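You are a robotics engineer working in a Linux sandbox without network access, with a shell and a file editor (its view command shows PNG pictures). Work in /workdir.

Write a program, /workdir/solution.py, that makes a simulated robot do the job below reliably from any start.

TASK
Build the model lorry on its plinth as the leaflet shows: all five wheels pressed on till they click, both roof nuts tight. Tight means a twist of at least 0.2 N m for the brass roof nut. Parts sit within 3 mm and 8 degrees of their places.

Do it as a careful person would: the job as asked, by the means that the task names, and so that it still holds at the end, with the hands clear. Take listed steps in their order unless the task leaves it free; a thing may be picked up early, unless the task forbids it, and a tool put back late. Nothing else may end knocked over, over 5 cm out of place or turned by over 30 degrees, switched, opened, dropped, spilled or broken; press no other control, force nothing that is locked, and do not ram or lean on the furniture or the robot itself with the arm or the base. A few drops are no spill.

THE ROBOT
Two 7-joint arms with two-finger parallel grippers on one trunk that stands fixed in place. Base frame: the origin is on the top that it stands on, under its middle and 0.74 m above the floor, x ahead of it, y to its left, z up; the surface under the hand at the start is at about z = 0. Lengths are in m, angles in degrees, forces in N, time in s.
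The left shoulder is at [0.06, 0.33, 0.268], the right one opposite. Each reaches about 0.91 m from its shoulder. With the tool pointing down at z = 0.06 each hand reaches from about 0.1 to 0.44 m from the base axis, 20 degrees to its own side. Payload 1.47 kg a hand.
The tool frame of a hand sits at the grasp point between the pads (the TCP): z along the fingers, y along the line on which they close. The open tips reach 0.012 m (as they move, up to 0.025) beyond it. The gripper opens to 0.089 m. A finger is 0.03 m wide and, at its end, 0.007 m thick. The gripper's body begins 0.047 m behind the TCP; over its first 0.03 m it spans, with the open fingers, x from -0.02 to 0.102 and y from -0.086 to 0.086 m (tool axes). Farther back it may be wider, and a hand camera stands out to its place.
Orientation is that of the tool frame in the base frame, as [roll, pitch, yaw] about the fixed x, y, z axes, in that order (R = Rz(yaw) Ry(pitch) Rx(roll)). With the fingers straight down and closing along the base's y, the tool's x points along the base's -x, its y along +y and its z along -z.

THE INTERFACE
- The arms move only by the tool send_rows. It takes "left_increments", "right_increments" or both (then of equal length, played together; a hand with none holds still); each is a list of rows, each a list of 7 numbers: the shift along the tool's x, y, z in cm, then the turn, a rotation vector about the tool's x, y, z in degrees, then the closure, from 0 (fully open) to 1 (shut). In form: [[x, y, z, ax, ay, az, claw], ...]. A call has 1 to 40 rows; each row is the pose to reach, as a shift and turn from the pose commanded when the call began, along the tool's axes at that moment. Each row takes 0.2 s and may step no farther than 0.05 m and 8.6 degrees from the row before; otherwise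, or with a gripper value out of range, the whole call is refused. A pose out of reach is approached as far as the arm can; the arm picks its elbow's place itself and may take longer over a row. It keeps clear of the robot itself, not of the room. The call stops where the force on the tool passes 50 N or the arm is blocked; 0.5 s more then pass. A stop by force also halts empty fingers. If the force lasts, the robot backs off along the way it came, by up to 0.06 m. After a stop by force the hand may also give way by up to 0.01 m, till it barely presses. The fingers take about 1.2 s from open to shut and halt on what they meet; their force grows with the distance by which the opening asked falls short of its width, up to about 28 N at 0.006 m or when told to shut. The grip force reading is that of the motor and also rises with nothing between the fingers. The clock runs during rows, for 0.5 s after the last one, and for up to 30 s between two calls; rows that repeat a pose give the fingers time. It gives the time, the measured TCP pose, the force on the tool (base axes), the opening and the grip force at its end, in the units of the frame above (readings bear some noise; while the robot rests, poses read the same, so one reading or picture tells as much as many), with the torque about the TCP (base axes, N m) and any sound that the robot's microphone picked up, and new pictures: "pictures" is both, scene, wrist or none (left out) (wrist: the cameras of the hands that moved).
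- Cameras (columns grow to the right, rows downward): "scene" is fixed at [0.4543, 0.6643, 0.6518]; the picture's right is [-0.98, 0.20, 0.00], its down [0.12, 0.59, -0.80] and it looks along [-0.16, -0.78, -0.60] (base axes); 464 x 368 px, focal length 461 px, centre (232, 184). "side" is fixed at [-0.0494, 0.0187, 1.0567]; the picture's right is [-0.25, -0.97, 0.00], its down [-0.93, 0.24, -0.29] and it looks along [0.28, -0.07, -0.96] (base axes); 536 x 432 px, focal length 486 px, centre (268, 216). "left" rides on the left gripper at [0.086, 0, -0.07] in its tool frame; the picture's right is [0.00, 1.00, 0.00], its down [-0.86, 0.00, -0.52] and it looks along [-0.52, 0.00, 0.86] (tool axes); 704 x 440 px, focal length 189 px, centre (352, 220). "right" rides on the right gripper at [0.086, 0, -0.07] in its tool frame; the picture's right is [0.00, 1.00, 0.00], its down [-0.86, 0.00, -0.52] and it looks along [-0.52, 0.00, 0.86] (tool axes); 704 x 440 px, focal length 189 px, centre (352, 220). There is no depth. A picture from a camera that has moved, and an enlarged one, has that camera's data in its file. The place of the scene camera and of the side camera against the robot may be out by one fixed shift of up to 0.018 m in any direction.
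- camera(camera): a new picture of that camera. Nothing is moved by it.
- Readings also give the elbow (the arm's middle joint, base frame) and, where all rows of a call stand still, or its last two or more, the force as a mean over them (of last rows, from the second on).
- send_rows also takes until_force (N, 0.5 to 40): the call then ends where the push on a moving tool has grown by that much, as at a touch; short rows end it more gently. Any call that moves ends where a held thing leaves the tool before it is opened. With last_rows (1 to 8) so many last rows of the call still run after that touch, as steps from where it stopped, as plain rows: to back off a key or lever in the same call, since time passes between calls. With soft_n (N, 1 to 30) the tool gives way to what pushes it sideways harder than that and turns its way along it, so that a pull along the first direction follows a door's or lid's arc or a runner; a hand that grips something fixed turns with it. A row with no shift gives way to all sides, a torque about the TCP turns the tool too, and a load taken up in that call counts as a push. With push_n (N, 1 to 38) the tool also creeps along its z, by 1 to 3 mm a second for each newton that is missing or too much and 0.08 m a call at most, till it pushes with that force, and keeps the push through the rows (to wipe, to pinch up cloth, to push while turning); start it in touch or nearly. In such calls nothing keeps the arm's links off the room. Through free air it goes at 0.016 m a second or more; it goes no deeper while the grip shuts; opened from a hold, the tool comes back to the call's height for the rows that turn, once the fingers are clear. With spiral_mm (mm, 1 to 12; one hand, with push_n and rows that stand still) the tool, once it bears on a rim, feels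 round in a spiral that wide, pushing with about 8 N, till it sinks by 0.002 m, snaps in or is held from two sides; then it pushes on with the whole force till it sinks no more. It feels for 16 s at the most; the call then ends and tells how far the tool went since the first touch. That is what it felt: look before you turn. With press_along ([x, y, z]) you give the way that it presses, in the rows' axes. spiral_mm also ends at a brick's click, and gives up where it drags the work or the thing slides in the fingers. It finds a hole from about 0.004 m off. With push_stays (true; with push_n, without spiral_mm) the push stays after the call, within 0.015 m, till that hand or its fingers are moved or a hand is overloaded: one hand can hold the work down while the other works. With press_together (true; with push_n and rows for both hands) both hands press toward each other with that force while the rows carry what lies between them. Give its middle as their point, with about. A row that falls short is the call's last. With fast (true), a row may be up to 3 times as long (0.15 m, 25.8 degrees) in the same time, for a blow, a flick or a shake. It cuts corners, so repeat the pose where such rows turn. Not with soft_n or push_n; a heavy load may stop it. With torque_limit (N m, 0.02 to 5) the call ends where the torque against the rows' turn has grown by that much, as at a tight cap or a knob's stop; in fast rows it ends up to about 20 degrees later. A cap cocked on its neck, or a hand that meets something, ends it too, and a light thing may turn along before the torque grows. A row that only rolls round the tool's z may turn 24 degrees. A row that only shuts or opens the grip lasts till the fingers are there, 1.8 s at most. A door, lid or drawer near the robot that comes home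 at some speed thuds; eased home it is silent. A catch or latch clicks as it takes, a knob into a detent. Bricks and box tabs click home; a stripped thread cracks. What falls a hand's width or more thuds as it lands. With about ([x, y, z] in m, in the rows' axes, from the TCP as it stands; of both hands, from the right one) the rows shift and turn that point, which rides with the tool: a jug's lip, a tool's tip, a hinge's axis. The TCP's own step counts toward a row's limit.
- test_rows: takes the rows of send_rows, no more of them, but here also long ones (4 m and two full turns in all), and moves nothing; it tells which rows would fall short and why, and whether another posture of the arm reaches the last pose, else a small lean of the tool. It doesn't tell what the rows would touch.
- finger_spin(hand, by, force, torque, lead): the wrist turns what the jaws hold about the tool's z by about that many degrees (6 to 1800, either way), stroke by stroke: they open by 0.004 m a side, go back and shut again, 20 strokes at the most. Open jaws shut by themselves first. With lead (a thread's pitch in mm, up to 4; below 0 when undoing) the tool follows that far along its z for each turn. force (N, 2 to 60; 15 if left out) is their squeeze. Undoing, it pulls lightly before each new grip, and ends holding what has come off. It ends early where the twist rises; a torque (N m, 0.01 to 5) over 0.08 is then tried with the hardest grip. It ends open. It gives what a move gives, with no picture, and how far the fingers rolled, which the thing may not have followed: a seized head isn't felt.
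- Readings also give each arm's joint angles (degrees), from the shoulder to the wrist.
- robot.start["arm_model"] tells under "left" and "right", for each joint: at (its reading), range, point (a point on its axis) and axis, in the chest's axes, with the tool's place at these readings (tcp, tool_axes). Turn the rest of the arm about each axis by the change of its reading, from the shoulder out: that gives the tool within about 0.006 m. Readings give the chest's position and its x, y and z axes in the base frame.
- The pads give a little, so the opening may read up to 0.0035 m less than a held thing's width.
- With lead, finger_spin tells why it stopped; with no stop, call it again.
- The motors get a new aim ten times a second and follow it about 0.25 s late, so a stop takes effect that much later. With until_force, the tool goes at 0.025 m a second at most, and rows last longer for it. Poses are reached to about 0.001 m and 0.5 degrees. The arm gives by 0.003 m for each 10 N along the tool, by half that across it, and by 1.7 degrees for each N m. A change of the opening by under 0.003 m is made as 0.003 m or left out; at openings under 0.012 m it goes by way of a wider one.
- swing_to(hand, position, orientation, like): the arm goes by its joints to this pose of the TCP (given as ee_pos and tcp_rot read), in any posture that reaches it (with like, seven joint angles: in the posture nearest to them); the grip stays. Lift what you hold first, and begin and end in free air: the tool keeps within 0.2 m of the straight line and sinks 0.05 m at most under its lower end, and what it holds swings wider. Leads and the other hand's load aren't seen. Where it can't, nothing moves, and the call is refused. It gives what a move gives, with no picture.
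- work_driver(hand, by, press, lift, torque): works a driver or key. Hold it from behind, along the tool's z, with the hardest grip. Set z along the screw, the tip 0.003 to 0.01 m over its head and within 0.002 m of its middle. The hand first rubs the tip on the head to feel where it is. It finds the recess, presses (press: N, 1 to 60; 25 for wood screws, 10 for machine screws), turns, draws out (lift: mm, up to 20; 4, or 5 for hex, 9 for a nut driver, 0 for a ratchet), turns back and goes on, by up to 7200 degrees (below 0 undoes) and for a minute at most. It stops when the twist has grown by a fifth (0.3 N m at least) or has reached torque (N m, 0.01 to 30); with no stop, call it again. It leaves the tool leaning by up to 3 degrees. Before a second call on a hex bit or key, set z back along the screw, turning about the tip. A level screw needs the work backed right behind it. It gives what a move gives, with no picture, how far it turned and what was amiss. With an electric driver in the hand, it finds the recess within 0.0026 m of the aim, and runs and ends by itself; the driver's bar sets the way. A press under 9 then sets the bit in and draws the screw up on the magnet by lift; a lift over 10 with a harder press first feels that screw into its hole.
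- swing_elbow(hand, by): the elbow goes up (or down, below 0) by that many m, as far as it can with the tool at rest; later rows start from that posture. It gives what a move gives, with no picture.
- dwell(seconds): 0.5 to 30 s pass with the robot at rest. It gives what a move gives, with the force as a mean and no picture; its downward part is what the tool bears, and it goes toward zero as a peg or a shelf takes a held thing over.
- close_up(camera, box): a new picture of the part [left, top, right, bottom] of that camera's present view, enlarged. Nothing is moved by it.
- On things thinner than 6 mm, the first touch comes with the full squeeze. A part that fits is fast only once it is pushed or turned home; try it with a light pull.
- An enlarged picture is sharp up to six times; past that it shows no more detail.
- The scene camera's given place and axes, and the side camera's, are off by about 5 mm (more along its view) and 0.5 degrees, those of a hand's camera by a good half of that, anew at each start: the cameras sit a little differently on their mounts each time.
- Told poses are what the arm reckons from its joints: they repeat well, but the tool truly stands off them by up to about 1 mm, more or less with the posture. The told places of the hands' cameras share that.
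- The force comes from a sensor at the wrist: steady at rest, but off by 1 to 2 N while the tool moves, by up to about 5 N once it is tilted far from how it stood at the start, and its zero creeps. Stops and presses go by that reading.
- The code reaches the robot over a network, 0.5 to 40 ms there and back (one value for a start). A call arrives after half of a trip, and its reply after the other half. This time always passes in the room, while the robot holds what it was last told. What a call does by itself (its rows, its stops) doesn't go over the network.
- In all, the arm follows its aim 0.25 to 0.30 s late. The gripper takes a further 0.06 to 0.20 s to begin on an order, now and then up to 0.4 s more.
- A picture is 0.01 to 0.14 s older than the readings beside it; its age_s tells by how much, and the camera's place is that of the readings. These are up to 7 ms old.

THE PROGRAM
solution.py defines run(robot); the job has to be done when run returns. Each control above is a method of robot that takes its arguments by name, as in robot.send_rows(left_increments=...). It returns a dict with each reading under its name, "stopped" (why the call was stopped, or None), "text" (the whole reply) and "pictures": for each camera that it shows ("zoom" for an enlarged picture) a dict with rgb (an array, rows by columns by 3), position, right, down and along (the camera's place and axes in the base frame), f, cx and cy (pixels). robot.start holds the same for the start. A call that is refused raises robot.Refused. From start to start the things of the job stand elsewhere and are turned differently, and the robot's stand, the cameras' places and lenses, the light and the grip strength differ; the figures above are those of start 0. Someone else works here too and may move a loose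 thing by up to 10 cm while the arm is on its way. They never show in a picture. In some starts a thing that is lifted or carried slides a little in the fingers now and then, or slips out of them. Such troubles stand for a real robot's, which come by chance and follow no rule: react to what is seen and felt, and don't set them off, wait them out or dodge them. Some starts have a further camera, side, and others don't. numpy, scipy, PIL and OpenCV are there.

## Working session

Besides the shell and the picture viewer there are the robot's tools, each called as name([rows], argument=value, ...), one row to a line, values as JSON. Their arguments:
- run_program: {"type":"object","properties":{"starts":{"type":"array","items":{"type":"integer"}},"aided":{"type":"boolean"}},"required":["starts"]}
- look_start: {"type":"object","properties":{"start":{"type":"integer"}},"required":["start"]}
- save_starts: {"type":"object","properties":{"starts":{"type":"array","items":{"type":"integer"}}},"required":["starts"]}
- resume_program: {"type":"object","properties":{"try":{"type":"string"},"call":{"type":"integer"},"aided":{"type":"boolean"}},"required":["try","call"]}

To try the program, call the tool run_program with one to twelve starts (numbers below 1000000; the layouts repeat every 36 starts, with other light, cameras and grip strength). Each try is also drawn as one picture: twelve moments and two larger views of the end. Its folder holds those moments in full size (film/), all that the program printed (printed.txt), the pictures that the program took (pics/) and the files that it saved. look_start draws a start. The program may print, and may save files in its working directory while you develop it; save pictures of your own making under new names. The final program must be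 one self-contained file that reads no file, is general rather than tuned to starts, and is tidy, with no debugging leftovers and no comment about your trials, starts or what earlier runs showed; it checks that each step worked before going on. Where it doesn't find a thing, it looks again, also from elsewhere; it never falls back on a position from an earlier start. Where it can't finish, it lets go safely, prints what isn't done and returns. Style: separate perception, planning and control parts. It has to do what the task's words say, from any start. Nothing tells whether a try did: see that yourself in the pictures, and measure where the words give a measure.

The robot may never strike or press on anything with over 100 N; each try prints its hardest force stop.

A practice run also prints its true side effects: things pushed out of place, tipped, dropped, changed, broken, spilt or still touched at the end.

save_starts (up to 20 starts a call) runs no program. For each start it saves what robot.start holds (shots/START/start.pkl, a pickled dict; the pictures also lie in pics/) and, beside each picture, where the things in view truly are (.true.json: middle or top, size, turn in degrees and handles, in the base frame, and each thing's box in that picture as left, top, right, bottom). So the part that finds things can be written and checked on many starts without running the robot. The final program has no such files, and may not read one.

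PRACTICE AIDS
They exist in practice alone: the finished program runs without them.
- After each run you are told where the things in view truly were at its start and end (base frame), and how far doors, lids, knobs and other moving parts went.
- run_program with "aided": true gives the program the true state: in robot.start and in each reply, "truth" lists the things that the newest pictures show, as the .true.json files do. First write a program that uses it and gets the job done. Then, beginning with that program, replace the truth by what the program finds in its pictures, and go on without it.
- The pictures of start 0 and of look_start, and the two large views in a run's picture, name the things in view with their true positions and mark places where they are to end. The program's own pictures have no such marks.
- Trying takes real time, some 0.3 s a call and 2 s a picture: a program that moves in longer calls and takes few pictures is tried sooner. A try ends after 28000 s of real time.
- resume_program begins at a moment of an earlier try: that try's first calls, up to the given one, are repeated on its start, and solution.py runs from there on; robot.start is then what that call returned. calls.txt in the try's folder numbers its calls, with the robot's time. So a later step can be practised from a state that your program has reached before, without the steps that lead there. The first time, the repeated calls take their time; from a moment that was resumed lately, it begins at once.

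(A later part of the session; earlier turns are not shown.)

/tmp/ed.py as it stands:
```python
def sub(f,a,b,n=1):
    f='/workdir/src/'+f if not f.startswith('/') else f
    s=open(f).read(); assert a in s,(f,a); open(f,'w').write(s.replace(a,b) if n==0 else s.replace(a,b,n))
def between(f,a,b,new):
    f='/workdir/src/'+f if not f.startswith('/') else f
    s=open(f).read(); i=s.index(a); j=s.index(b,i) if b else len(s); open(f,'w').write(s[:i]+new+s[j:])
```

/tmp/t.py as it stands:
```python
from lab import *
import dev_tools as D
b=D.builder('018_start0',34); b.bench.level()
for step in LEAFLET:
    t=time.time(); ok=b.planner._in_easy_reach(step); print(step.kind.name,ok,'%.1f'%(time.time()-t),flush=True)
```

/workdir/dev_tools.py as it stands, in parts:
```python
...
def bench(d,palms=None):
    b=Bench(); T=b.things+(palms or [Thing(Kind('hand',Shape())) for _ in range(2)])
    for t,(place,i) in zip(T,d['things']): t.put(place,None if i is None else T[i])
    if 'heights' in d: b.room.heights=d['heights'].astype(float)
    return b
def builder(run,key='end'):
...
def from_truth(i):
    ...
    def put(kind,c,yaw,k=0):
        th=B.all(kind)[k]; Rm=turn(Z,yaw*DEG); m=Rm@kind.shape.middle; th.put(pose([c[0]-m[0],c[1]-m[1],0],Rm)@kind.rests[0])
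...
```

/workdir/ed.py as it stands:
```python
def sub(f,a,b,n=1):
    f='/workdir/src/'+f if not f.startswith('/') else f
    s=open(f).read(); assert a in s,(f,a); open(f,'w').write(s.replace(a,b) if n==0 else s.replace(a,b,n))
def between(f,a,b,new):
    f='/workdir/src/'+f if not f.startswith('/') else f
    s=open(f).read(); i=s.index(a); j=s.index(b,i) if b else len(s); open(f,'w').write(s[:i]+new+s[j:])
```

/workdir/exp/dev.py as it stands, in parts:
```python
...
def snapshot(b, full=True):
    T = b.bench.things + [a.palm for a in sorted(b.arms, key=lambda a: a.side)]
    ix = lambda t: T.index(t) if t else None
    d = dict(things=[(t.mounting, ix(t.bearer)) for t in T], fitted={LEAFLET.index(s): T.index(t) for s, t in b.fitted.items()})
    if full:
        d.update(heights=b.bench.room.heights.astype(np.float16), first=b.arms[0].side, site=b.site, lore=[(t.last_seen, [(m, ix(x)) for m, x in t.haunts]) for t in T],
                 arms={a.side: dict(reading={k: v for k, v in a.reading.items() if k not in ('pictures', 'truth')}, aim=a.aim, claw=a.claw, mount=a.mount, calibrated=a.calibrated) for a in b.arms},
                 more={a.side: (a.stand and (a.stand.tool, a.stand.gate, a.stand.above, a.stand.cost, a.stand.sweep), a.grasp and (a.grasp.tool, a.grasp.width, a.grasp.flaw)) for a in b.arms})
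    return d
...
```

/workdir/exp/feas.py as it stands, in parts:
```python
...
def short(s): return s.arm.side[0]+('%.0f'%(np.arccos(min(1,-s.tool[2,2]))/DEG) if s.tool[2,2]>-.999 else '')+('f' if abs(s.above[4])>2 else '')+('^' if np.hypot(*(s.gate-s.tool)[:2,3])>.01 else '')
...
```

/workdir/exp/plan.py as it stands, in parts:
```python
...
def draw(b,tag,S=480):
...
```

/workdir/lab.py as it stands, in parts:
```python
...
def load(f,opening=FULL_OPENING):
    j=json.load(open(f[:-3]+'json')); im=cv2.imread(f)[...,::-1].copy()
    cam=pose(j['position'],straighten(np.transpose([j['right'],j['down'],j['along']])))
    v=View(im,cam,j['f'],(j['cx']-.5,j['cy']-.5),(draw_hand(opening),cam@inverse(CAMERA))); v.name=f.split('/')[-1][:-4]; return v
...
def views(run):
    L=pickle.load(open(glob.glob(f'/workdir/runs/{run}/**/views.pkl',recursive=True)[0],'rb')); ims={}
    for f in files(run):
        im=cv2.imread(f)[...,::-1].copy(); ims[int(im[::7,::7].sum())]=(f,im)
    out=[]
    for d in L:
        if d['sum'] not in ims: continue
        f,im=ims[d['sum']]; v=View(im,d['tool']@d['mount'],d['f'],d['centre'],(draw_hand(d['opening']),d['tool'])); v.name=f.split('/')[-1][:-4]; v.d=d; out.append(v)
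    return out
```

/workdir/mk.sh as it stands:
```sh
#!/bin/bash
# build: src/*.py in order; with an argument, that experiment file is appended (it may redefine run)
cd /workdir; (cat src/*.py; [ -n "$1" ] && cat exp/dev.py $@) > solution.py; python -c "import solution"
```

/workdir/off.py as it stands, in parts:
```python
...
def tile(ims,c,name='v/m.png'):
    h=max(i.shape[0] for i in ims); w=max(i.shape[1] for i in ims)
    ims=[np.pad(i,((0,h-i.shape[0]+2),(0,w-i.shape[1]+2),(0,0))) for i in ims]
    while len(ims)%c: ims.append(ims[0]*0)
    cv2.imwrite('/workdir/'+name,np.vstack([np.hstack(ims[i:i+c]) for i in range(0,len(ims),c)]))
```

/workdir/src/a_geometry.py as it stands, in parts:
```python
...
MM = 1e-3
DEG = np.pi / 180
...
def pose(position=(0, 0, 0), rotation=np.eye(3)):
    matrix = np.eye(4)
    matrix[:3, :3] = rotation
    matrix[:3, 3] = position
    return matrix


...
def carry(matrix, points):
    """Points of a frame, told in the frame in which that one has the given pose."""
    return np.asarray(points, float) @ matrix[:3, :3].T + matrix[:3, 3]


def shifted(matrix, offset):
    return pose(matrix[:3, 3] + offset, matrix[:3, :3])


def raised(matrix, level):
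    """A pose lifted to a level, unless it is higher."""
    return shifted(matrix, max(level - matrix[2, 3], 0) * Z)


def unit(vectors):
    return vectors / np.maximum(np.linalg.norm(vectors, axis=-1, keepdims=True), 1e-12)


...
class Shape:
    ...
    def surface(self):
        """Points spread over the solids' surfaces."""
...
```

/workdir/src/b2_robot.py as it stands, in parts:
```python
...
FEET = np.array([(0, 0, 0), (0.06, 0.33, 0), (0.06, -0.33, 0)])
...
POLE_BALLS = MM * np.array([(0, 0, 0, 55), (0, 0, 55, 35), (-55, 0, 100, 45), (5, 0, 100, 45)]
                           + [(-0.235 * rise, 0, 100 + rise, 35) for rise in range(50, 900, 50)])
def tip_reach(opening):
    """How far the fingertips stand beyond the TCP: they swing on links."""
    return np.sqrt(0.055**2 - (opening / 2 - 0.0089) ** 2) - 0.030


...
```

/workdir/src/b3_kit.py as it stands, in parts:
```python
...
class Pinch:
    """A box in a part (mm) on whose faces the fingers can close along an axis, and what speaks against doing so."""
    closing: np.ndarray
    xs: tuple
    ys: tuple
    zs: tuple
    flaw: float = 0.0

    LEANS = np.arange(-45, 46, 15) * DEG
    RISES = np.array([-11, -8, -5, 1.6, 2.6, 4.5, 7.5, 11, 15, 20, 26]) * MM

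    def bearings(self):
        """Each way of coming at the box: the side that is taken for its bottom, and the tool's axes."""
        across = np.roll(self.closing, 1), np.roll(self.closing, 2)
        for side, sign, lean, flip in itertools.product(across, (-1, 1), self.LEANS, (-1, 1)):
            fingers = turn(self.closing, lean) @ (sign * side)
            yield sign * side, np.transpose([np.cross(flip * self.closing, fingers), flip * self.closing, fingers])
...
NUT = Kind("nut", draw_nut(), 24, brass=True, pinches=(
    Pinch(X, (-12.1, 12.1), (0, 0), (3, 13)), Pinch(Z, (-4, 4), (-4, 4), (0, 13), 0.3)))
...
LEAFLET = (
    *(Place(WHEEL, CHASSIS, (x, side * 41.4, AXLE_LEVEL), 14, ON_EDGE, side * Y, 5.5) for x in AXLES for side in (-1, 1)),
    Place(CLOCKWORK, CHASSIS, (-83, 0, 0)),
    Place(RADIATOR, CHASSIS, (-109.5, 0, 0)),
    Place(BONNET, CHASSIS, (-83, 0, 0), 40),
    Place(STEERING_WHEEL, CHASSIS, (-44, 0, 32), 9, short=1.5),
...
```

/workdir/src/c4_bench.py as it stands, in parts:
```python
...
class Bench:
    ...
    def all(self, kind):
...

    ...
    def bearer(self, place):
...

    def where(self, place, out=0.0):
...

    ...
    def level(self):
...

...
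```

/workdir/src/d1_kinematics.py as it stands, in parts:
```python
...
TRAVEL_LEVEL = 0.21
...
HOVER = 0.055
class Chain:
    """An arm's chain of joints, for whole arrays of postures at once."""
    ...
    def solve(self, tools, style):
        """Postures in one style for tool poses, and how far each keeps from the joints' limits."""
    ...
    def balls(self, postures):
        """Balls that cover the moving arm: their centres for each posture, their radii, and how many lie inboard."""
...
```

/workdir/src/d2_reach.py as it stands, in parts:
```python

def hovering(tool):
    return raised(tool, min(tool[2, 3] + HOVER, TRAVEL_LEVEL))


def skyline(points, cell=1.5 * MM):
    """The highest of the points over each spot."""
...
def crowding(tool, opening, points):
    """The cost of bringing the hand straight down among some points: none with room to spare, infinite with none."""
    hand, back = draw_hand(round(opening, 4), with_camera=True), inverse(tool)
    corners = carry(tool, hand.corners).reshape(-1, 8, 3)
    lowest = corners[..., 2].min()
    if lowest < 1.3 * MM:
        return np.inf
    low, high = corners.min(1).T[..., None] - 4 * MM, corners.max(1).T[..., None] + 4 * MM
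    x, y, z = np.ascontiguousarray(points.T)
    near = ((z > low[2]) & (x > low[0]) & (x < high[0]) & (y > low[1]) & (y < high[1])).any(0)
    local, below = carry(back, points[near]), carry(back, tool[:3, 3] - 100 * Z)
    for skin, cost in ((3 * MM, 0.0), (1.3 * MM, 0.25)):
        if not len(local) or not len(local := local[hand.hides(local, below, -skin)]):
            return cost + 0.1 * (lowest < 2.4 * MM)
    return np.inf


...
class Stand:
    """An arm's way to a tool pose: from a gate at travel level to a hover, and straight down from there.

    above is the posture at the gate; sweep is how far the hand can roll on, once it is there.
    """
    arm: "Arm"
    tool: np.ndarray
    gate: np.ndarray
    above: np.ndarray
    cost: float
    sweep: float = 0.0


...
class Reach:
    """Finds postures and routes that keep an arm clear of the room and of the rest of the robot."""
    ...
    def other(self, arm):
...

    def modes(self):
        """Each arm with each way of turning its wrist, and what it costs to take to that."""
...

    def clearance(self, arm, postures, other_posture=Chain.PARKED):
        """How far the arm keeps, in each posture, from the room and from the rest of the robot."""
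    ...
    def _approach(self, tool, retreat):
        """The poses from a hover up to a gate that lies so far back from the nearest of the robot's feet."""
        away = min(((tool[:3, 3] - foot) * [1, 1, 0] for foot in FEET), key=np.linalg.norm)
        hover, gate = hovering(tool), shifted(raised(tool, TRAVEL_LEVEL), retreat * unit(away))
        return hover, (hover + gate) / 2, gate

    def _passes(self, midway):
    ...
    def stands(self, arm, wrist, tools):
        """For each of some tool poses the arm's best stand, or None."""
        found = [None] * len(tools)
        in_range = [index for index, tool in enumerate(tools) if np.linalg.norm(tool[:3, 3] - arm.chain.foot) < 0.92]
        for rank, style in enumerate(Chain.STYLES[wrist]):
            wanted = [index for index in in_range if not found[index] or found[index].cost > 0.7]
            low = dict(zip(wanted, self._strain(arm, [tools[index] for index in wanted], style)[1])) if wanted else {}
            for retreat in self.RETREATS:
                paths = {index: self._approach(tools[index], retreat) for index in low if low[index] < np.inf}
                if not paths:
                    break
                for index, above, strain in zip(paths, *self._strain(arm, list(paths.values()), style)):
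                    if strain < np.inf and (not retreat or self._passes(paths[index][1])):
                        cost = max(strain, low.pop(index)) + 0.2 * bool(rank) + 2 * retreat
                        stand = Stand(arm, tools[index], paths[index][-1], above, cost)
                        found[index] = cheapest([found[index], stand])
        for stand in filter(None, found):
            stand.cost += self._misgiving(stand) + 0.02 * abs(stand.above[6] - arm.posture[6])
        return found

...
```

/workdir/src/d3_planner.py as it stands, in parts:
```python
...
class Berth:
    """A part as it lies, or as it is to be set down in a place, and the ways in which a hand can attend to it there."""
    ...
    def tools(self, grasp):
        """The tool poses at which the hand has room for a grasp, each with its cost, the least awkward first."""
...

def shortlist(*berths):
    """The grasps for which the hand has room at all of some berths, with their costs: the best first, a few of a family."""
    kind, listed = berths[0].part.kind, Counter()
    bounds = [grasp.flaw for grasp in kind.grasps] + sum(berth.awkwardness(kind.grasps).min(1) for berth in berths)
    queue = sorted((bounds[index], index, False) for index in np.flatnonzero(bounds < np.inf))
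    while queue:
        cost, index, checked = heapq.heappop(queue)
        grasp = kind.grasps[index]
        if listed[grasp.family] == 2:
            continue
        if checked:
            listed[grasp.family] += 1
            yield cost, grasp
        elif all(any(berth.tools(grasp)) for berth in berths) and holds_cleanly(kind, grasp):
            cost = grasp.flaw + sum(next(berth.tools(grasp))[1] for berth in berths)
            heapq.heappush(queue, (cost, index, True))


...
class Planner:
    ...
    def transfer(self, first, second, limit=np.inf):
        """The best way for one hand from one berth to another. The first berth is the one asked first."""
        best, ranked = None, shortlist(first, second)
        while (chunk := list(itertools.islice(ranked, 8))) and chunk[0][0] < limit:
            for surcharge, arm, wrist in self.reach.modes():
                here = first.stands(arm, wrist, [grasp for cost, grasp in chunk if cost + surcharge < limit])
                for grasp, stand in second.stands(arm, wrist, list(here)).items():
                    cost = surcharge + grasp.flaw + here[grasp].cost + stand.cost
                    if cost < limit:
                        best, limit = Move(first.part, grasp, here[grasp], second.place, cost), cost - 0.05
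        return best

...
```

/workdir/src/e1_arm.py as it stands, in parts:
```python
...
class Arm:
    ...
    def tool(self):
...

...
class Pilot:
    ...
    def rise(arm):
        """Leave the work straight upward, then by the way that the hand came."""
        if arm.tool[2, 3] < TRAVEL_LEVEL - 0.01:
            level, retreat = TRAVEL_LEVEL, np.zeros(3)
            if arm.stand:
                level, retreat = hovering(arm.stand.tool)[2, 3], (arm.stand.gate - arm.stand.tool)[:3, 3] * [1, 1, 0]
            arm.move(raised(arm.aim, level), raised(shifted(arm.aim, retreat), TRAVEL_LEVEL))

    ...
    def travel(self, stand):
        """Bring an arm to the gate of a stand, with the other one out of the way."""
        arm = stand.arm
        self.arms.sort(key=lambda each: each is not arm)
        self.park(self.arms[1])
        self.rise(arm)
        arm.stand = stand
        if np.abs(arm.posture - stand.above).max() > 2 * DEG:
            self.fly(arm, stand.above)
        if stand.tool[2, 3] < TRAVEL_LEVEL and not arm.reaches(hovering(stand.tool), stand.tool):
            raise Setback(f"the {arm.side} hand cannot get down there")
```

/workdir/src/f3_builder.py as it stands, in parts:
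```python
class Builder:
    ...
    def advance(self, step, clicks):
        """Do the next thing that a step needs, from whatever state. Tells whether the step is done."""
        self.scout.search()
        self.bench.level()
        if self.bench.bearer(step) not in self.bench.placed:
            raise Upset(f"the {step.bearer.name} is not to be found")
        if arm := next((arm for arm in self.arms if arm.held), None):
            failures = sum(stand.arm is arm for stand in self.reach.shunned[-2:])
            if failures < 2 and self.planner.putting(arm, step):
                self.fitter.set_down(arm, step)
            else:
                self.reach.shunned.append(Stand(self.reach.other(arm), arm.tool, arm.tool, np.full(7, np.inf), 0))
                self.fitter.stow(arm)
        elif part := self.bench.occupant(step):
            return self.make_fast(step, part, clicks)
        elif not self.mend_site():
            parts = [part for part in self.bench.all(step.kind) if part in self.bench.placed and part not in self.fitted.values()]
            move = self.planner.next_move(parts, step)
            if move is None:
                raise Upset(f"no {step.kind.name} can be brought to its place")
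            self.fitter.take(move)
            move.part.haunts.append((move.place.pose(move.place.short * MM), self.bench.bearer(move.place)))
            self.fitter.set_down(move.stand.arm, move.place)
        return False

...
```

```bash
cd /workdir
python - <<'E'
from ed import *
sub('/workdir/lab.py',"L=pickle.load(open(glob.glob(f'/workdir/runs/{run}/**/views.pkl',recursive=True)[0],'rb')); ims={}",
"""fh=open(glob.glob(f'/workdir/runs/{run}/**/views.pkl',recursive=True)[0],'rb'); L=[]; ims={}
    while fh.peek(1):
        x=pickle.load(fh); L+=x if isinstance(x,list) else [x]""")
sub('d2_reach.py',"(1.3 * MM, 0.25)","(1.3 * MM, 0.18)")
E
./mk.sh; export OMP_NUM_THREADS=1; timeout 500 python -m exp.feas -v 018_start0
```

```text
   wheel r w 43.3 tip [ 0. -8.  8.] flaw 0.22 cost 0.48 4.8s
   wheel r w 43.3 tip [ 0. -8.  8.] flaw 0.22 cost 0.44 4.4s
   wheel l w 43.3 tip [ 0. -8.  8.] flaw 0.22 cost 0.57 4.3s
   wheel l w 43.3 tip [ 0. -8. -8.] flaw 0.22 cost 0.99 4.4s
   clockwork unit l w 33.8 tip [0. 0. 8.] flaw 0.06 cost 0.15 1.3s
   radiator l15 w 44.0 tip [2. 0. 6.] flaw 0.06 cost 2.07 1.9s
   bonnet r w 40.0 tip [ 0.  0. 11.] flaw 0.04 cost 0.20 1.7s
   steering wheel l15^ w 26.0 tip [ 0. -9.  6.] flaw 0.47 cost 1.31 1.5s
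   seat r w 38.0 tip [ 8.  0. 11.] flaw 0.15 cost 0.77 1.4s
   load bed r w 56.9 tip [-32.   0.   4.] flaw 0.37 cost 0.47 1.4s
   tailboard r w 6.6 tip [0. 0. 4.] flaw 0.07 cost 0.22 0.6s
   sideboard l15 w 1.5 tip [4. 0. 8.] flaw 0.08 cost 0.61 1.3s
   sideboard l15 w 1.5 tip [4. 0. 8.] flaw 0.08 cost 0.79 1.4s
   roof r w 56.0 tip [0. 0. 3.] flaw 0.13 cost 1.09 0.6s
   nut r w 24.2 tip [0. 0. 5.] flaw 0.28 cost 0.60 0.6s
018_start0 r r l l l l15(2.1) r l15^ r r r l15 l15 r r [NO nut] 45s
```

```bash
cd /workdir && cat exp/show.py exp/t.py exp/plan.py; cat exp/j1.py
```

```text
"""show.py run call.. : the pictures of those calls with the state that held AFTER measuring (next view's state) or before (-b)"""
from lab import *
import dev_tools as D
args=[a for a in sys.argv[1:] if not a.startswith('-')]; run=args[0]; calls=[int(a) for a in args[1:]]
V=views(run); ims=[]
for v in V:
    if calls and v.d['call'] not in calls: continue
    im=(255*(bgr(v)/255.)**.75).astype(np.uint8)
    if '-n' not in sys.argv:
        palms=[Thing(Kind('hand',Shape())) for _ in range(2)]; b=D.bench(v.d['state'],palms)
        for t in b.placed:
            b._stage(v,t); overlay(im,v,t.kind.shape,t.pose)
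    if '-m' in sys.argv: im[~v.filled]//=3
    cv2.putText(im,str(v.d['call']),(3,14),0,.5,(0,255,255)); ims.append(im)
tile(ims,2 if len(ims)>1 else 1)
from lab import *
import dev_tools as D, cProfile,pstats
b=D.builder('018_start0',34); b.bench.level(); WHEEL.grasps
def f():
  A,B=Berth(b.reach,b.bench.all(WHEEL)[0]),Berth(b.reach,b.bench.all(WHEEL)[0],LEAFLET[0])
  t=time.time(); m=b.planner.transfer(A,B); print(m and m.cost,time.time()-t)
  for c,g in itertools.islice(shortlist(A,B),10): print('%.2f %.2f'%(c,g.flaw),g.tool[:3,2],carry(g.tool,tip_reach(g.width)*Z)/MM,[round(x[1],2) for x in A.tools(g)][:4],[round(x[1],2) for x in B.tools(g)][:4])
cProfile.run('f()','/tmp/p'); pstats.Stats('/tmp/p').sort_stats('cumtime').print_stats(14)
from lab import *
import dev_tools as D
def draw(b,tag,S=480):
    px=lambda p:np.c_[(.5-np.atleast_2d(p)[:,1])*S,(.72-np.atleast_2d(p)[:,0])*S]
    im=np.zeros((int(.87*S),int(1.35*S),3),np.uint8); r,c=np.indices(im.shape[:2]); P=np.stack([.72-r/S,.5-c/S,np.zeros(r.shape)],-1)
    for z,v in ((.02,60),(.1,110),(.2,160),(.32,220)): im[b.bench.room.clearance(P+z*Z)<0]=v
    for f,rad in zip(FEET,(.05,.063,.063)):
        cv2.circle(im,tuple(px(f)[0].astype(int)),int(rad*S),(255,255,255),-1); cv2.circle(im,tuple(px(f)[0].astype(int)),int((.15 if rad>.05 else .08)*S),(0,0,200),1)
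    for t in b.bench.placed:
        h=cv2.convexHull(px(carry(t.pose,t.kind.shape.corners)).astype(np.int32)); cv2.polylines(im,[h],True,(0,255,0),1)
        if not t.bearer: cv2.putText(im,t.kind.name[:4],tuple(px(t.middle)[0].astype(int)+[-12,-8]),0,.4,(0,255,255))
    q=px(carry(b.chassis.pose,[[0,0,0],[-.12,0,0]])).astype(int); cv2.arrowedLine(im,tuple(q[0]),tuple(q[1]),(255,0,255))
    cv2.putText(im,tag,(3,14),0,.5,(0,0,255)); return im
if __name__=='__main__': tile([draw(D.from_truth(int(a)) if a.isdigit() else D.builder(a),a) for a in sys.argv[1:]],3)
def main(b):
    b.survey(); say('lost',[t.kind.name for t in b.bench.lost])
    for t in b.bench.placed: say(t.kind.name,t.middle.round(4)*1000,round(heading(t.pose)/DEG,1))
    trace('step',b,LEAFLET[0])
```

```bash
cd /workdir && export OMP_NUM_THREADS=1; cat > exp/why.py <<'E'
"""why.py run kind index step : why a part cannot be brought"""
from lab import *
import dev_tools as D
from exp.feas import short
def get(a): return D.from_truth(int(a)) if a.isdigit() else D.builder(a,34 if a=='018_start0' else 'end')
def why(b,part,step,n=8):
    A,B=Berth(b.reach,part),Berth(b.reach,part,step)
    print('part at',part.middle,'from feet',np.linalg.norm((part.middle-FEET)[:,:2],axis=1),'place',b.bench.where(step)[:3,3])
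    for name,bs in (('start',(A,)),('goal',(B,)),('both',(A,B))):
        print(name)
        for c,g in itertools.islice(shortlist(*bs),n):
            row=[]
            for be in bs:
                row.append('|')
                for _,arm,w in b.reach.modes():
                    s=be.stands(arm,w,[g]).get(g); row.append('%s:%.1f'%(short(s),s.cost) if s else '-')
            print('  %.2f flaw %.2f w %.0f'%(c,g.flaw,g.width/MM),g.tool[:3,2].round(2),(carry(g.tool,tip_reach(g.width)*Z)/MM).round(),*row)
if __name__=='__main__':
    b=get(sys.argv[1]); b.bench.level(); k=int(sys.argv[2]); step=LEAFLET[k]; parts=b.bench.all(step.kind); part=parts[int(sys.argv[3]) if len(sys.argv)>3 else 0]
    for s in LEAFLET[:k]:
        p=[t for t in b.bench.all(s.kind) if t not in b.fitted.values() and t is not part][0]; p.put(s.pose(),b.bench.bearer(s)); b.fitted[s]=p
    why(b,part,step)
E
timeout 300 python -m exp.why 018_start0 15 1; timeout 300 python -m exp.why 018_start0 15 0;  timeout 300 python -m exp.why 018_start0 5 0
```

```text
part at [ 0.2743 -0.5145  0.0065] from feet [0.583  0.8712 0.2828] place [ 0.3529 -0.0834  0.124 ]
start
  0.28 flaw 0.28 w 24 [ 0.  0. -1.] [0. 0. 5.] | r:0.3 - rf:0.3 - - -
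  0.30 flaw 0.30 w 24 [ 0.  0. -1.] [ 0. -8.  5.] | r:0.2 - rf:0.3 - - -
  0.52 flaw 0.37 w 24 [ 0.   -0.26 -0.97] [ 0. -9.  8.] | r15:0.2 - r15f:0.4 r15f:0.4 - -
  0.55 flaw 0.40 w 24 [ 0.   -0.26 -0.97] [ 0. -9.  9.] | r15:0.2 - r15f:0.4 r15f:0.4 - -
  0.76 flaw 0.39 w 24 [ 0.   -0.5  -0.87] [  0. -10.  12.] | r30:0.4 - r30f:0.7 r30f:0.6 - -
  0.83 flaw 0.37 w 24 [ 0.   -0.26 -0.97] [ 0. -9.  8.] | r15:0.5 - r15f:0.8 r15f:0.8 - -
  0.85 flaw 0.48 w 24 [ 0.   -0.5  -0.87] [  0. -10.  13.] | r30:0.4 - r30f:0.7 r30f:0.6 - -
  0.86 flaw 0.40 w 24 [ 0.   -0.26 -0.97] [ 0. -9.  9.] | r15:0.5 - r15f:0.8 r15f:0.8 - -
goal
  0.28 flaw 0.28 w 24 [ 0.  0. -1.] [0. 0. 5.] | r:0.0 l:0.4 - rf:0.3 - -
  0.35 flaw 0.35 w 24 [ 0.  0. -1.] [0. 0. 6.] | r:0.0 l:0.4 - rf:0.3 - -
both
  0.28 flaw 0.28 w 24 [ 0.  0. -1.] [0. 0. 5.] | r:0.3 - rf:0.3 - - - | r:0.0 l:0.4 - rf:0.3 - -
  0.35 flaw 0.35 w 24 [ 0.  0. -1.] [0. 0. 6.] | r:0.3 - rf:0.3 - - - | r:0.0 l:0.4 - rf:0.3 - -
part at [ 0.1325 -0.4381  0.0065] from feet [0.4577 0.7715 0.1301] place [ 0.3529 -0.0834  0.124 ]
start
  0.28 flaw 0.28 w 24 [ 0.  0. -1.] [0. 0. 5.] | - - - - - -
  0.30 flaw 0.30 w 24 [ 0.  0. -1.] [ 0. -8.  5.] | - - - - - -
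  0.52 flaw 0.37 w 24 [ 0.   -0.26 -0.97] [ 0. -9.  8.] | - - - - - -
  0.55 flaw 0.40 w 24 [ 0.   -0.26 -0.97] [ 0. -9.  9.] | - - - - - -
  0.76 flaw 0.39 w 24 [ 0.   -0.5  -0.87] [  0. -10.  12.] | - - - - - -
  0.83 flaw 0.37 w 24 [ 0.   -0.26 -0.97] [ 0. -9.  8.] | - - - - - -
  0.85 flaw 0.48 w 24 [ 0.   -0.5  -0.87] [  0. -10.  13.] | - - - - - -
  0.86 flaw 0.40 w 24 [ 0.   -0.26 -0.97] [ 0. -9.  9.] | - - - - - -
goal
  0.28 flaw 0.28 w 24 [ 0.  0. -1.] [0. 0. 5.] | r:0.0 l:0.4 - rf:0.3 - -
  0.35 flaw 0.35 w 24 [ 0.  0. -1.] [0. 0. 6.] | r:0.0 l:0.4 - rf:0.3 - -
both
  0.28 flaw 0.28 w 24 [ 0.  0. -1.] [0. 0. 5.] | - - - - - - | r:0.0 l:0.4 - rf:0.3 - -
  0.35 flaw 0.35 w 24 [ 0.  0. -1.] [0. 0. 6.] | - - - - - - | r:0.0 l:0.4 - rf:0.3 - -
part at [0.4425 0.2212 0.0209] from feet [0.4947 0.3977 0.6709] place [ 0.3032 -0.0127  0.056 ]
start
  0.04 flaw 0.04 w 44 [ 0.  0. -1.] [0. 0. 3.] | - - - - - -
  0.05 flaw 0.05 w 44 [ 0.  0. -1.] [0. 0. 4.] | - - - - - -
  0.20 flaw 0.05 w 44 [ 0.26  0.   -0.97] [9. 0. 6.] | - - - - - -
  0.21 flaw 0.06 w 44 [ 0.26  0.   -0.97] [9. 0. 8.] | - - - - - -
  0.24 flaw 0.24 w 11 [ 0.  0. -1.] [0. 0. 3.] | - - - - - -
  0.25 flaw 0.25 w 11 [ 0.  0. -1.] [0. 0. 4.] | - - - - - -
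  0.40 flaw 0.25 w 11 [ 0.   -0.26 -0.97] [ 0. -4.  6.] | - - - - - -
  0.41 flaw 0.26 w 11 [ 0.   -0.26 -0.97] [ 0. -4.  8.] | - - - - - -
goal
  0.07 flaw 0.07 w 44 [ 0.  0. -1.] [-8.  0.  4.] | r:0.1 l:0.0 - rf:0.3 - -
  0.08 flaw 0.08 w 44 [ 0.  0. -1.] [-8.  0.  8.] | r:0.1 l:0.0 - rf:0.3 - -
  0.21 flaw 0.06 w 44 [ 0.26  0.   -0.97] [2. 0. 5.] | r15:0.2 l15:0.2 r15f:0.4 r15f:0.4 - -
  0.21 flaw 0.06 w 44 [ 0.26  0.   -0.97] [9. 0. 8.] | r15:0.2 l15:0.2 r15f:0.4 r15f:0.4 - -
  0.43 flaw 0.06 w 44 [ 0.5   0.   -0.87] [10.  0. 12.] | r30:0.5 l30:0.4 r30f:0.8 r30f:0.8 - -
  0.44 flaw 0.07 w 44 [ 0.5   0.   -0.87] [3. 0. 9.] | r30:0.5 l30:0.4 r30f:0.8 r30f:0.8 - -
  0.52 flaw 0.06 w 44 [ 0.26  0.   -0.97] [2. 0. 5.] | r15:0.5 l15:0.5 r15f:0.8 r15f:0.8 - -
  0.52 flaw 0.06 w 44 [ 0.26  0.   -0.97] [9. 0. 8.] | r15:0.5 l15:0.5 r15f:0.8 r15f:0.7 - -
both
  0.07 flaw 0.07 w 44 [ 0.  0. -1.] [-8.  0.  4.] | - - - - - - | r:0.1 l:0.0 - rf:0.3 - -
  0.08 flaw 0.08 w 44 [ 0.  0. -1.] [-8.  0.  8.] | - - - - - - | r:0.1 l:0.0 - rf:0.3 - -
  0.36 flaw 0.06 w 44 [ 0.26  0.   -0.97] [9. 0. 8.] | - - - - - - | r15:0.2 l15:0.2 r15f:0.4 r15f:0.4 - -
  0.36 flaw 0.06 w 44 [ 0.26  0.   -0.97] [2. 0. 6.] | - - - - - - | r15:0.2 l15:0.2 r15f:0.4 r15f:0.4 - -
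  0.59 flaw 0.41 w 11 [ 0.  0. -1.] [  0. -12.  26.] | - - - - - - | r:0.2 l:0.2 - rf:0.5 - -
  0.62 flaw 0.44 w 11 [ 0.  0. -1.] [ 0. 18. 26.] | - - - - - - | r:0.2 l:0.2 - rf:0.5 - -
  0.75 flaw 0.45 w 11 [ 0.   -0.26 -0.97] [ 0.  8. 30.] | - - - - - - | r15:0.2 l15:0.2 r15f:0.4 r15f:0.5 l15f:0.5 -
  0.80 flaw 0.06 w 44 [ 0.5   0.   -0.87] [10.  0. 12.] | - - - - - - | r30:0.5 l30:0.4 r30f:0.8 r30f:0.8 - -
```

```bash
cd /workdir && export OMP_NUM_THREADS=1; cat > exp/t.py <<'E'
from exp.why import *
b=get('018_start0'); b.bench.level(); part=b.bench.all(NUT)[0]
A=Berth(b.reach,part)
for c,g in itertools.islice(shortlist(A),60):
    row=[]
    for _,arm,w in b.reach.modes():
        s=A.stands(arm,w,[g]).get(g); row.append('%s:%.1f'%(short(s),s.cost) if s else '-')
    print('  %.2f flaw %.2f w %.0f'%(c,g.flaw,g.width/MM),g.tool[:3,2].round(2),g.tool[:3,0].round(2),(carry(g.tool,tip_reach(g.width)*Z)/MM).round(),len(list(A.tools(g))),*row)
import exp.plan as P
tile([P.draw(b,'0',700)],1)
E
timeout 300 python -m exp.t
```

```text
  0.28 flaw 0.28 w 24 [ 0.  0. -1.] [ 0. -1.  0.] [0. 0. 5.] 24 - - - - - -
  0.30 flaw 0.30 w 24 [ 0.  0. -1.] [ 0. -1.  0.] [ 0. -8.  5.] 24 - - - - - -
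  0.52 flaw 0.37 w 24 [ 0.   -0.26 -0.97] [ 0.   -0.97  0.26] [ 0. -9.  8.] 24 - - - - - -
  0.55 flaw 0.40 w 24 [ 0.   -0.26 -0.97] [ 0.   -0.97  0.26] [ 0. -9.  9.] 24 - - - - - -
  0.76 flaw 0.39 w 24 [ 0.   -0.5  -0.87] [ 0.   -0.87  0.5 ] [  0. -10.  12.] 24 - - - - - -
  0.83 flaw 0.37 w 24 [ 0.   -0.26 -0.97] [ 0.    0.97 -0.26] [ 0. -9.  8.] 24 - - - - - -
  0.85 flaw 0.48 w 24 [ 0.   -0.5  -0.87] [ 0.   -0.87  0.5 ] [  0. -10.  13.] 24 - - - - - -
  0.86 flaw 0.40 w 24 [ 0.   -0.26 -0.97] [ 0.    0.97 -0.26] [ 0. -9.  9.] 24 - - - - - -
  0.97 flaw 0.34 w 24 [ 0.   -0.71 -0.71] [ 0.   -0.71  0.71] [  0. -11.  15.] 24 - - - - - -
  1.04 flaw 0.42 w 24 [ 0.   -0.71 -0.71] [ 0.   -0.71  0.71] [  0. -11.  16.] 24 - - - - - -Traceback (most recent call last):
  File "<frozen runpy>", line 203, in _run_module_as_main
  File "<frozen runpy>", line 88, in _run_code
  File "/workdir/exp/t.py", line 10, in <module>
    tile([P.draw(b,'0',700)],1)
          ~~~~~~^^^^^^^^^^^
  File "/workdir/exp/plan.py", line 12, in draw
    q=px(carry(b.chassis.pose,[[0,0,0],[-.12,0,0]])).astype(int); cv2.arrowedLine(im,tuple(q[0]),tuple(q[1]),(255,0,255))
               ^^^^^^^^^
AttributeError: 'Builder' object has no attribute 'chassis'
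```

View /workdir/v/m.png

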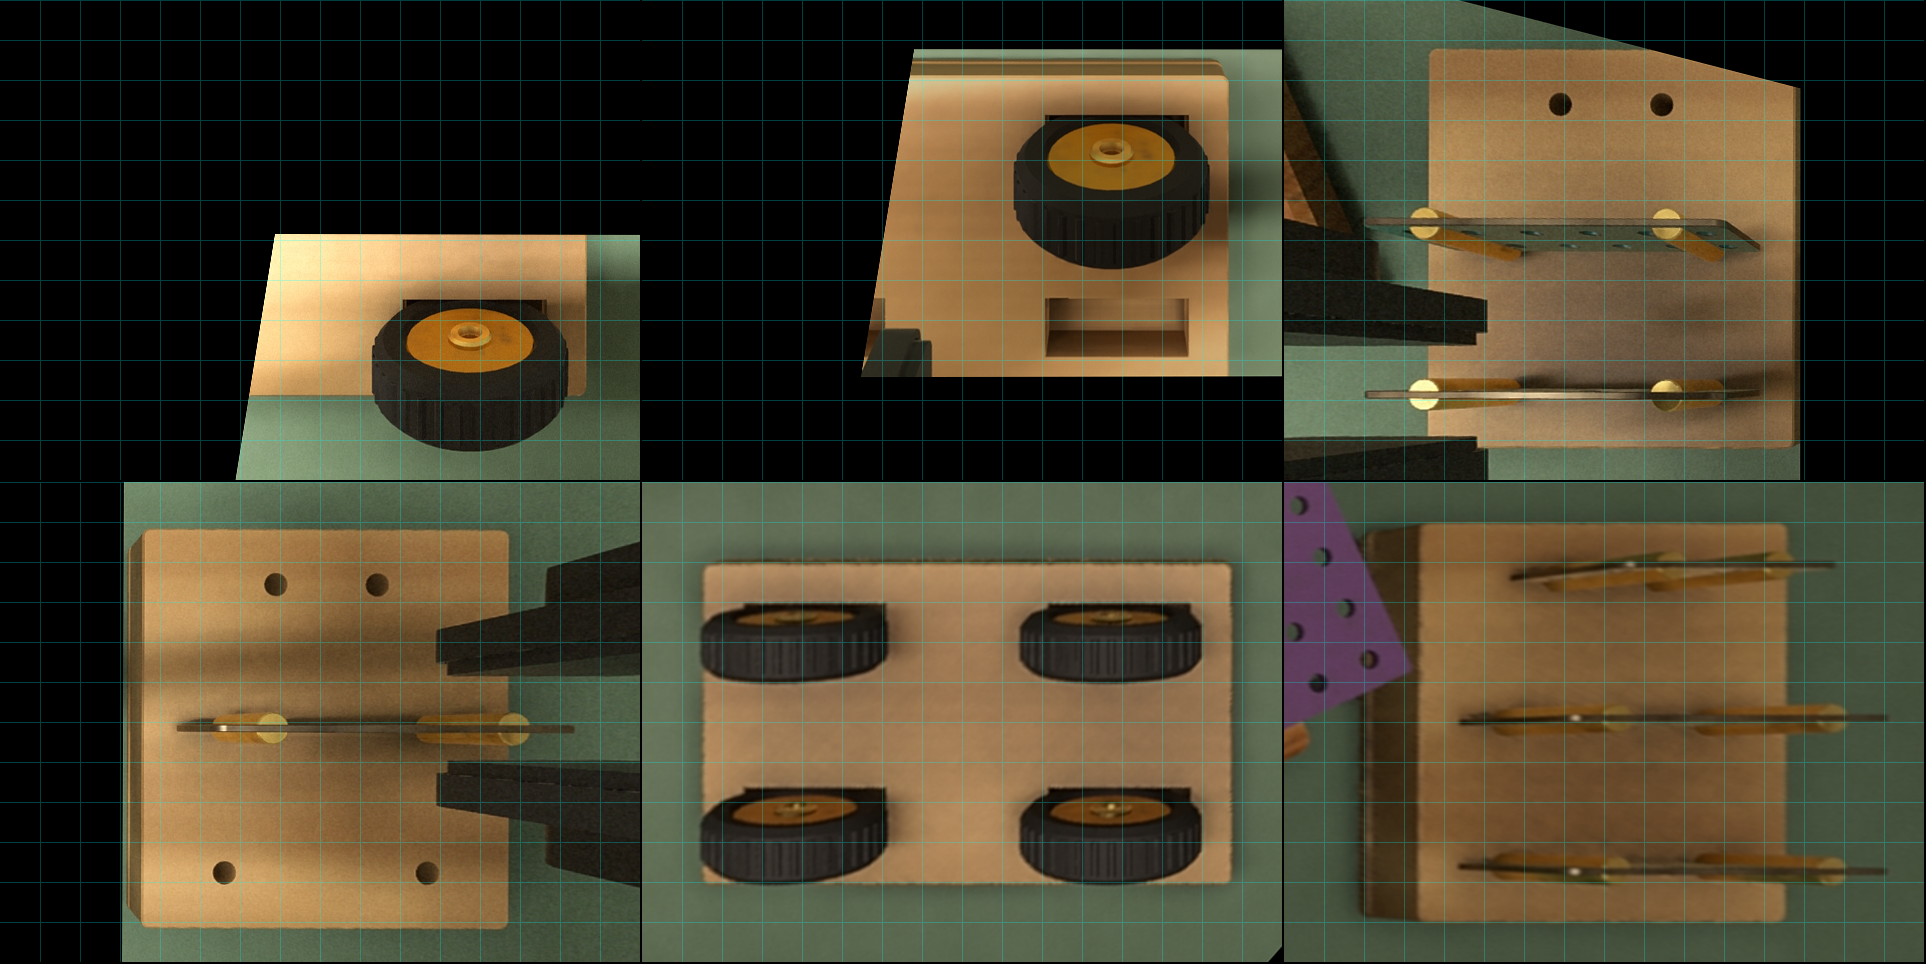

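```bash
cd /workdir && export OMP_NUM_THREADS=1; sed -i 's/b.chassis.pose/b.bench.chassis.pose/' exp/plan.py; cat >> exp/why.py <<'E'
def parts_of(b,arm,postures):
    R=b.reach; other=R.other(arm).chain; c,r,inb=arm.chain.balls(postures)
    room=(b.bench.room.clearance(c)-r)
    own=(np.linalg.norm(c[:,inb:,None]-arm.chain.column[:,:3],axis=-1)-arm.chain.column[:,3]).min(-1)-r[inb:]
    body=np.vstack([POLE_BALLS,other.column]); oth=(np.linalg.norm(c[:,:,None]-body[:,:3],axis=-1)-body[:,3]).min(-1)-r
    return room.min(1),own.min(1),oth.min(1),room.argmin(1),own.argmin(1)+inb
def best_margins(b,A,gs):
    for g in gs:
        tools=[t for t,_ in A.tools(g)]
        print('grasp',g.tool[:3,2].round(2),g.tool[:3,0].round(2),len(tools))
        for _,arm,w in b.reach.modes():
            for si,style in enumerate(Chain.STYLES[w]):
                best=None
                for ret in Reach.RETREATS:
                    P=np.array([[t,*b.reach._approach(t,ret)] for t in tools]); q,room=arm.chain.solve(P.reshape(-1,4,4),style); m=parts_of(b,arm,q)
                    sc=np.min([room*.06,*m[:3]],0).reshape(-1,4); i=sc.min(1).argmax(); j=4*i+sc[i].argmin()
                    if best is None or sc.min(1).max()>best[0]: best=(sc.min(1).max(),ret,j%4,room[j]/DEG,[x[j] for x in m],q[j])
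                if best[0]>-.05: print('   ',arm.side,w,si,'ret',best[1],'at',best[2],'joint %.0f'%best[3],'room/own/other',(np.array(best[4][:3])/MM).round(),best[4][3:],(best[5]/DEG).round())
E
python - <<'E'
s=open('/workdir/exp/why.py').read()
i=s.index("if __name__"); j=s.index("def parts_of")
open('/workdir/exp/why.py','w').write(s[:i]+s[j:]+s[i:j])
E
cat > exp/t.py <<'E'
from exp.why import *
b=get('018_start0'); b.bench.level(); part=b.bench.all(NUT)[0]
A=Berth(b.reach,part)
best_margins(b,A,[g for c,g in itertools.islice(shortlist(A),60)][::2])
import exp.plan as P
tile([P.draw(b,'0',700)],1)
E
timeout 300 python -m exp.t
```

```text
grasp [ 0.  0. -1.] [ 0. -1.  0.] 24
    right 1 0 ret 0.06 at 0 joint -4 room/own/other [117. -27. 235.] [np.int64(7), np.int64(18)] [-13. -12. -34. 168. 163. -23. 179.]
    right -1 0 ret 0.06 at 0 joint 4 room/own/other [ 81. -27. 228.] [np.int64(7), np.int64(18)] [ -99.  -12.   34.  168. -163.  -23. -171.]
grasp [ 0.   -0.26 -0.97] [ 0.   -0.97  0.26] 24
    right 0 1 ret 0.06 at 0 joint -4 room/own/other [ 99. -46. 119.] [np.int64(18), np.int64(6)] [-88. -45.  40. 183.  42.  58. 179.]
    right 0 2 ret 0.06 at 1 joint 3 room/own/other [127. -47. 183.] [np.int64(11), np.int64(19)] [ -18.  -65.  -40.  178.  -37.   81. -170.]
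    right 1 0 ret 0.06 at 1 joint 12 room/own/other [ 50. -13. 230.] [np.int64(7), np.int64(11)] [ -2. -29. -61. 160. 163. -43.  75.]
    right -1 0 ret 0.06 at 1 joint 12 room/own/other [ 85. -17. 206.] [np.int64(7), np.int64(19)] [-114.  -27.   63.  159. -163.  -44.  -69.]
grasp [ 0.   -0.5  -0.87] [ 0.   -0.87  0.5 ] 24
    right 0 0 ret 0.06 at 1 joint 8 room/own/other [126. -14. 153.] [np.int64(11), np.int64(19)] [-30. -37.   0. 173. -16.  70. 158.]
    right 0 1 ret 0.06 at 1 joint -0 room/own/other [ 52.  -9. 190.] [np.int64(18), np.int64(19)] [-120.  -47.   40.  173.   39.   83. -175.]
    right 0 2 ret 0.06 at 1 joint -3 room/own/other [126. -14. 234.] [np.int64(11), np.int64(19)] [  5. -44. -40. 171. -36.  81. 178.]
    right 1 0 ret 0.06 at 1 joint 12 room/own/other [137.  -5. 246.] [np.int64(11), np.int64(19)] [-160.   -6.  142.  154.  163.  -48.  -19.]
    right -1 0 ret 0.06 at 1 joint 12 room/own/other [126.  -5. 204.] [np.int64(7), np.int64(19)] [-121.  -37.   88.  154. -163.  -48.  -69.]
grasp [ 0.   -0.5  -0.87] [ 0.   -0.87  0.5 ] 24
    right 0 0 ret 0.06 at 1 joint 8 room/own/other [126. -14. 153.] [np.int64(11), np.int64(19)] [-30. -37.   0. 173. -16.  71. 158.]
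    right 0 1 ret 0.06 at 1 joint -0 room/own/other [ 52. -10. 189.] [np.int64(18), np.int64(19)] [-120.  -48.   40.  173.   39.   83. -175.]
    right 0 2 ret 0.06 at 1 joint -3 room/own/other [126. -14. 234.] [np.int64(11), np.int64(19)] [  5. -44. -40. 171. -36.  81. 178.]
    right 1 0 ret 0.06 at 1 joint 12 room/own/other [137.  -5. 246.] [np.int64(11), np.int64(19)] [-159.   -5.  141.  154.  163.  -49.  -19.]
    right -1 0 ret 0.06 at 1 joint 12 room/own/other [126.  -5. 204.] [np.int64(7), np.int64(19)] [-121.  -37.   88.  154. -163.  -49.  -69.]
grasp [ 0.   -0.71 -0.71] [ 0.   -0.71  0.71] 24
    right 0 0 ret 0.06 at 0 joint 2 room/own/other [112.  18. 247.] [np.int64(18), np.int64(19)] [-34.   1.   0. 161. -15.  63. 173.]
    right 0 1 ret 0.06 at 1 joint 17 room/own/other [126.   2. 195.] [np.int64(11), np.int64(19)] [-62. -19.  40. 164.  -7.  72. 157.]
    right 0 2 ret 0.06 at 1 joint 0 room/own/other [141.   1. 250.] [np.int64(11), np.int64(19)] [ 22. -24. -40. 166. -33.  81. 175.]
    left 0 0 ret 0.06 at 1 joint 46 room/own/other [127. 421. -38.] [np.int64(3), np.int64(7)] [ 80.  52.   0.  76.  63.  30. -90.]
    left 0 1 ret 0.0 at 3 joint -6 room/own/other [ 36. 487. -34.] [np.int64(3), np.int64(7)] [ 65.  73.  40.  24.   6.  75. -77.]
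    right 1 0 ret 0.06 at 1 joint 12 room/own/other [ 97.   2. 285.] [np.int64(7), np.int64(19)] [-44.  25.  15. 139. 163. -63.   1.]
    right -1 0 ret 0.06 at 1 joint 12 room/own/other [ 93.   2. 230.] [np.int64(7), np.int64(19)] [-145.  -46.  112.  142. -163.  -60.  -55.]
```

View /workdir/v/m.png

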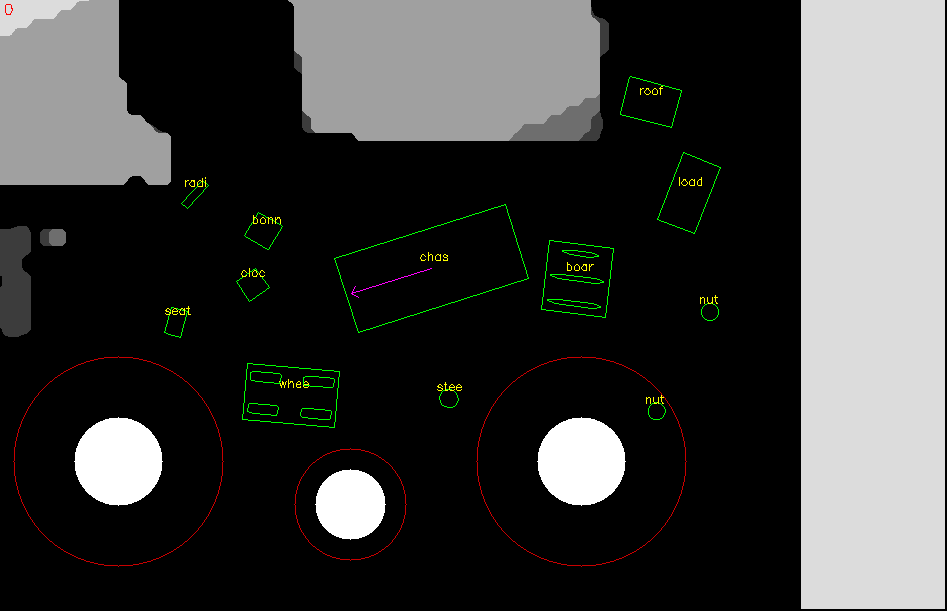

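```bash
cd /workdir && export OMP_NUM_THREADS=1; python - <<'E'
from ed import *
sub('d2_reach.py','''def hovering(tool):
    return raised(tool, min(tool[2, 3] + HOVER, TRAVEL_LEVEL))


''','')
sub('d2_reach.py','''    tool: np.ndarray
    gate: np.ndarray
''','''    tool: np.ndarray
    hover: np.ndarray
    gate: np.ndarray
''')
sub('d2_reach.py','''        hover, gate = hovering(tool), shifted(raised(tool, TRAVEL_LEVEL), retreat * unit(away))
        return hover, (hover + gate) / 2, gate
''','''        lift = HOVER
        if retreat and tool[2, 3] < 0.05:
            lift = min(self.bench.surface(tool[:3, 3], within=0.08)[:, 2].max(initial=0) + 8 * MM, HOVER)
        hover = raised(tool, min(tool[2, 3] + lift, TRAVEL_LEVEL))
        gate = shifted(raised(tool, TRAVEL_LEVEL), retreat * unit(away))
        return hover, (hover + gate) / 2, gate
''')
sub('d2_reach.py','Stand(arm, tools[index], paths[index][-1], above, cost)','Stand(arm, tools[index], *paths[index][::2], above, cost)')
sub('e1_arm.py','hovering(arm.stand.tool)[2, 3]','arm.stand.hover[2, 3]')
sub('e1_arm.py','hovering(stand.tool)','stand.hover')
sub('f2_fitter.py','hovering(stand.tool)','stand.hover',0)
sub('f3_builder.py','arm.tool, arm.tool, np.full','arm.tool, arm.tool, arm.tool, np.full')
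sub('/workdir/exp/dev.py','(a.stand.tool, a.stand.gate,','(a.stand.tool, a.stand.hover, a.stand.gate,')
sub('d3_planner.py','def shortlist(*berths):','def shortlist(*berths, bearable=np.isfinite):')
sub('d3_planner.py','    while queue:\n','    while queue and bearable(queue[0][0]):\n')
sub('d3_planner.py','''        best, ranked = None, shortlist(first, second)
        while (chunk := list(itertools.islice(ranked, 8))) and chunk[0][0] < limit:
''','''        best, ranked = None, shortlist(first, second, bearable=lambda cost: cost < limit)
        sizes = itertools.chain([2], itertools.repeat(8))
        while chunk := list(itertools.islice(ranked, next(sizes))):
''')
sub('b3_kit.py','np.arange(-45, 46, 15)','np.arange(-60, 61, 15)')
E
./mk.sh; timeout 500 python -m exp.feas -v 018_start0
```

```text
   wheel r w 43.3 tip [ 0. -8.  8.] flaw 0.22 cost 0.48 0.2s
   wheel r w 43.3 tip [ 0. -8.  8.] flaw 0.22 cost 0.44 0.2s
   wheel l w 43.3 tip [ 0. -8.  8.] flaw 0.22 cost 0.57 0.3s
   wheel l w 43.3 tip [ 0. -8. -8.] flaw 0.22 cost 0.99 0.6s
   clockwork unit l w 33.8 tip [0. 0. 8.] flaw 0.06 cost 0.15 0.1s
   radiator l15 w 44.0 tip [2. 0. 6.] flaw 0.06 cost 2.07 1.9s
   bonnet r w 40.0 tip [ 0.  0. 11.] flaw 0.04 cost 0.20 0.2s
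   steering wheel l^ w 26.0 tip [ 0. -8.  3.] flaw 0.41 cost 1.18 1.4s
   seat r w 38.0 tip [ 8.  0. 11.] flaw 0.15 cost 0.77 1.0s
   load bed r w 56.9 tip [-32.   0.   4.] flaw 0.37 cost 0.47 0.3s
   tailboard r w 6.6 tip [0. 0. 4.] flaw 0.07 cost 0.22 0.1s
   sideboard l15 w 1.5 tip [4. 0. 8.] flaw 0.08 cost 0.61 0.5s
   sideboard l15 w 1.5 tip [4. 0. 8.] flaw 0.08 cost 0.79 1.0s
   roof r w 56.0 tip [0. 0. 3.] flaw 0.13 cost 1.09 0.5s
   nut r w 24.2 tip [0. 0. 5.] flaw 0.28 cost 0.60 0.6s
   nut r45^ w 24.2 tip [  0. -11.  15.] flaw 0.34 cost 4.31 6.6s
   nut r w 24.2 tip [0. 0. 5.] flaw 0.28 cost 0.30 0.3s
018_start0 r r l l l l15(2.1) r l^ r r r l15 l15 r r r45^>table(4.3) r 28s
```

```bash
cd /workdir && export OMP_NUM_THREADS=1; ./mk.sh exp/j0.py; mkdir -p /tmp/f && cp solution.py /tmp/f/ && (nohup python -m exp.feas 026_start{1,2,3,4,6,9,10,14,15,16,24,27} > /tmp/f/a.txt 2>&1 &) ; (nohup python -m exp.feas 5 7 8 11 12 13 17 18 19 20 21 22 23 25 26 28 29 30 31 32 33 34 35 > /tmp/f/b.txt 2>&1 &) ; sleep 5; git -C /workdir status >/dev/null 2>&1 || echo nogit; ls -la log.txt
```

```text
nogit
-rw-r--r-- 1 agent agent 0 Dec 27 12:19 log.txt
```

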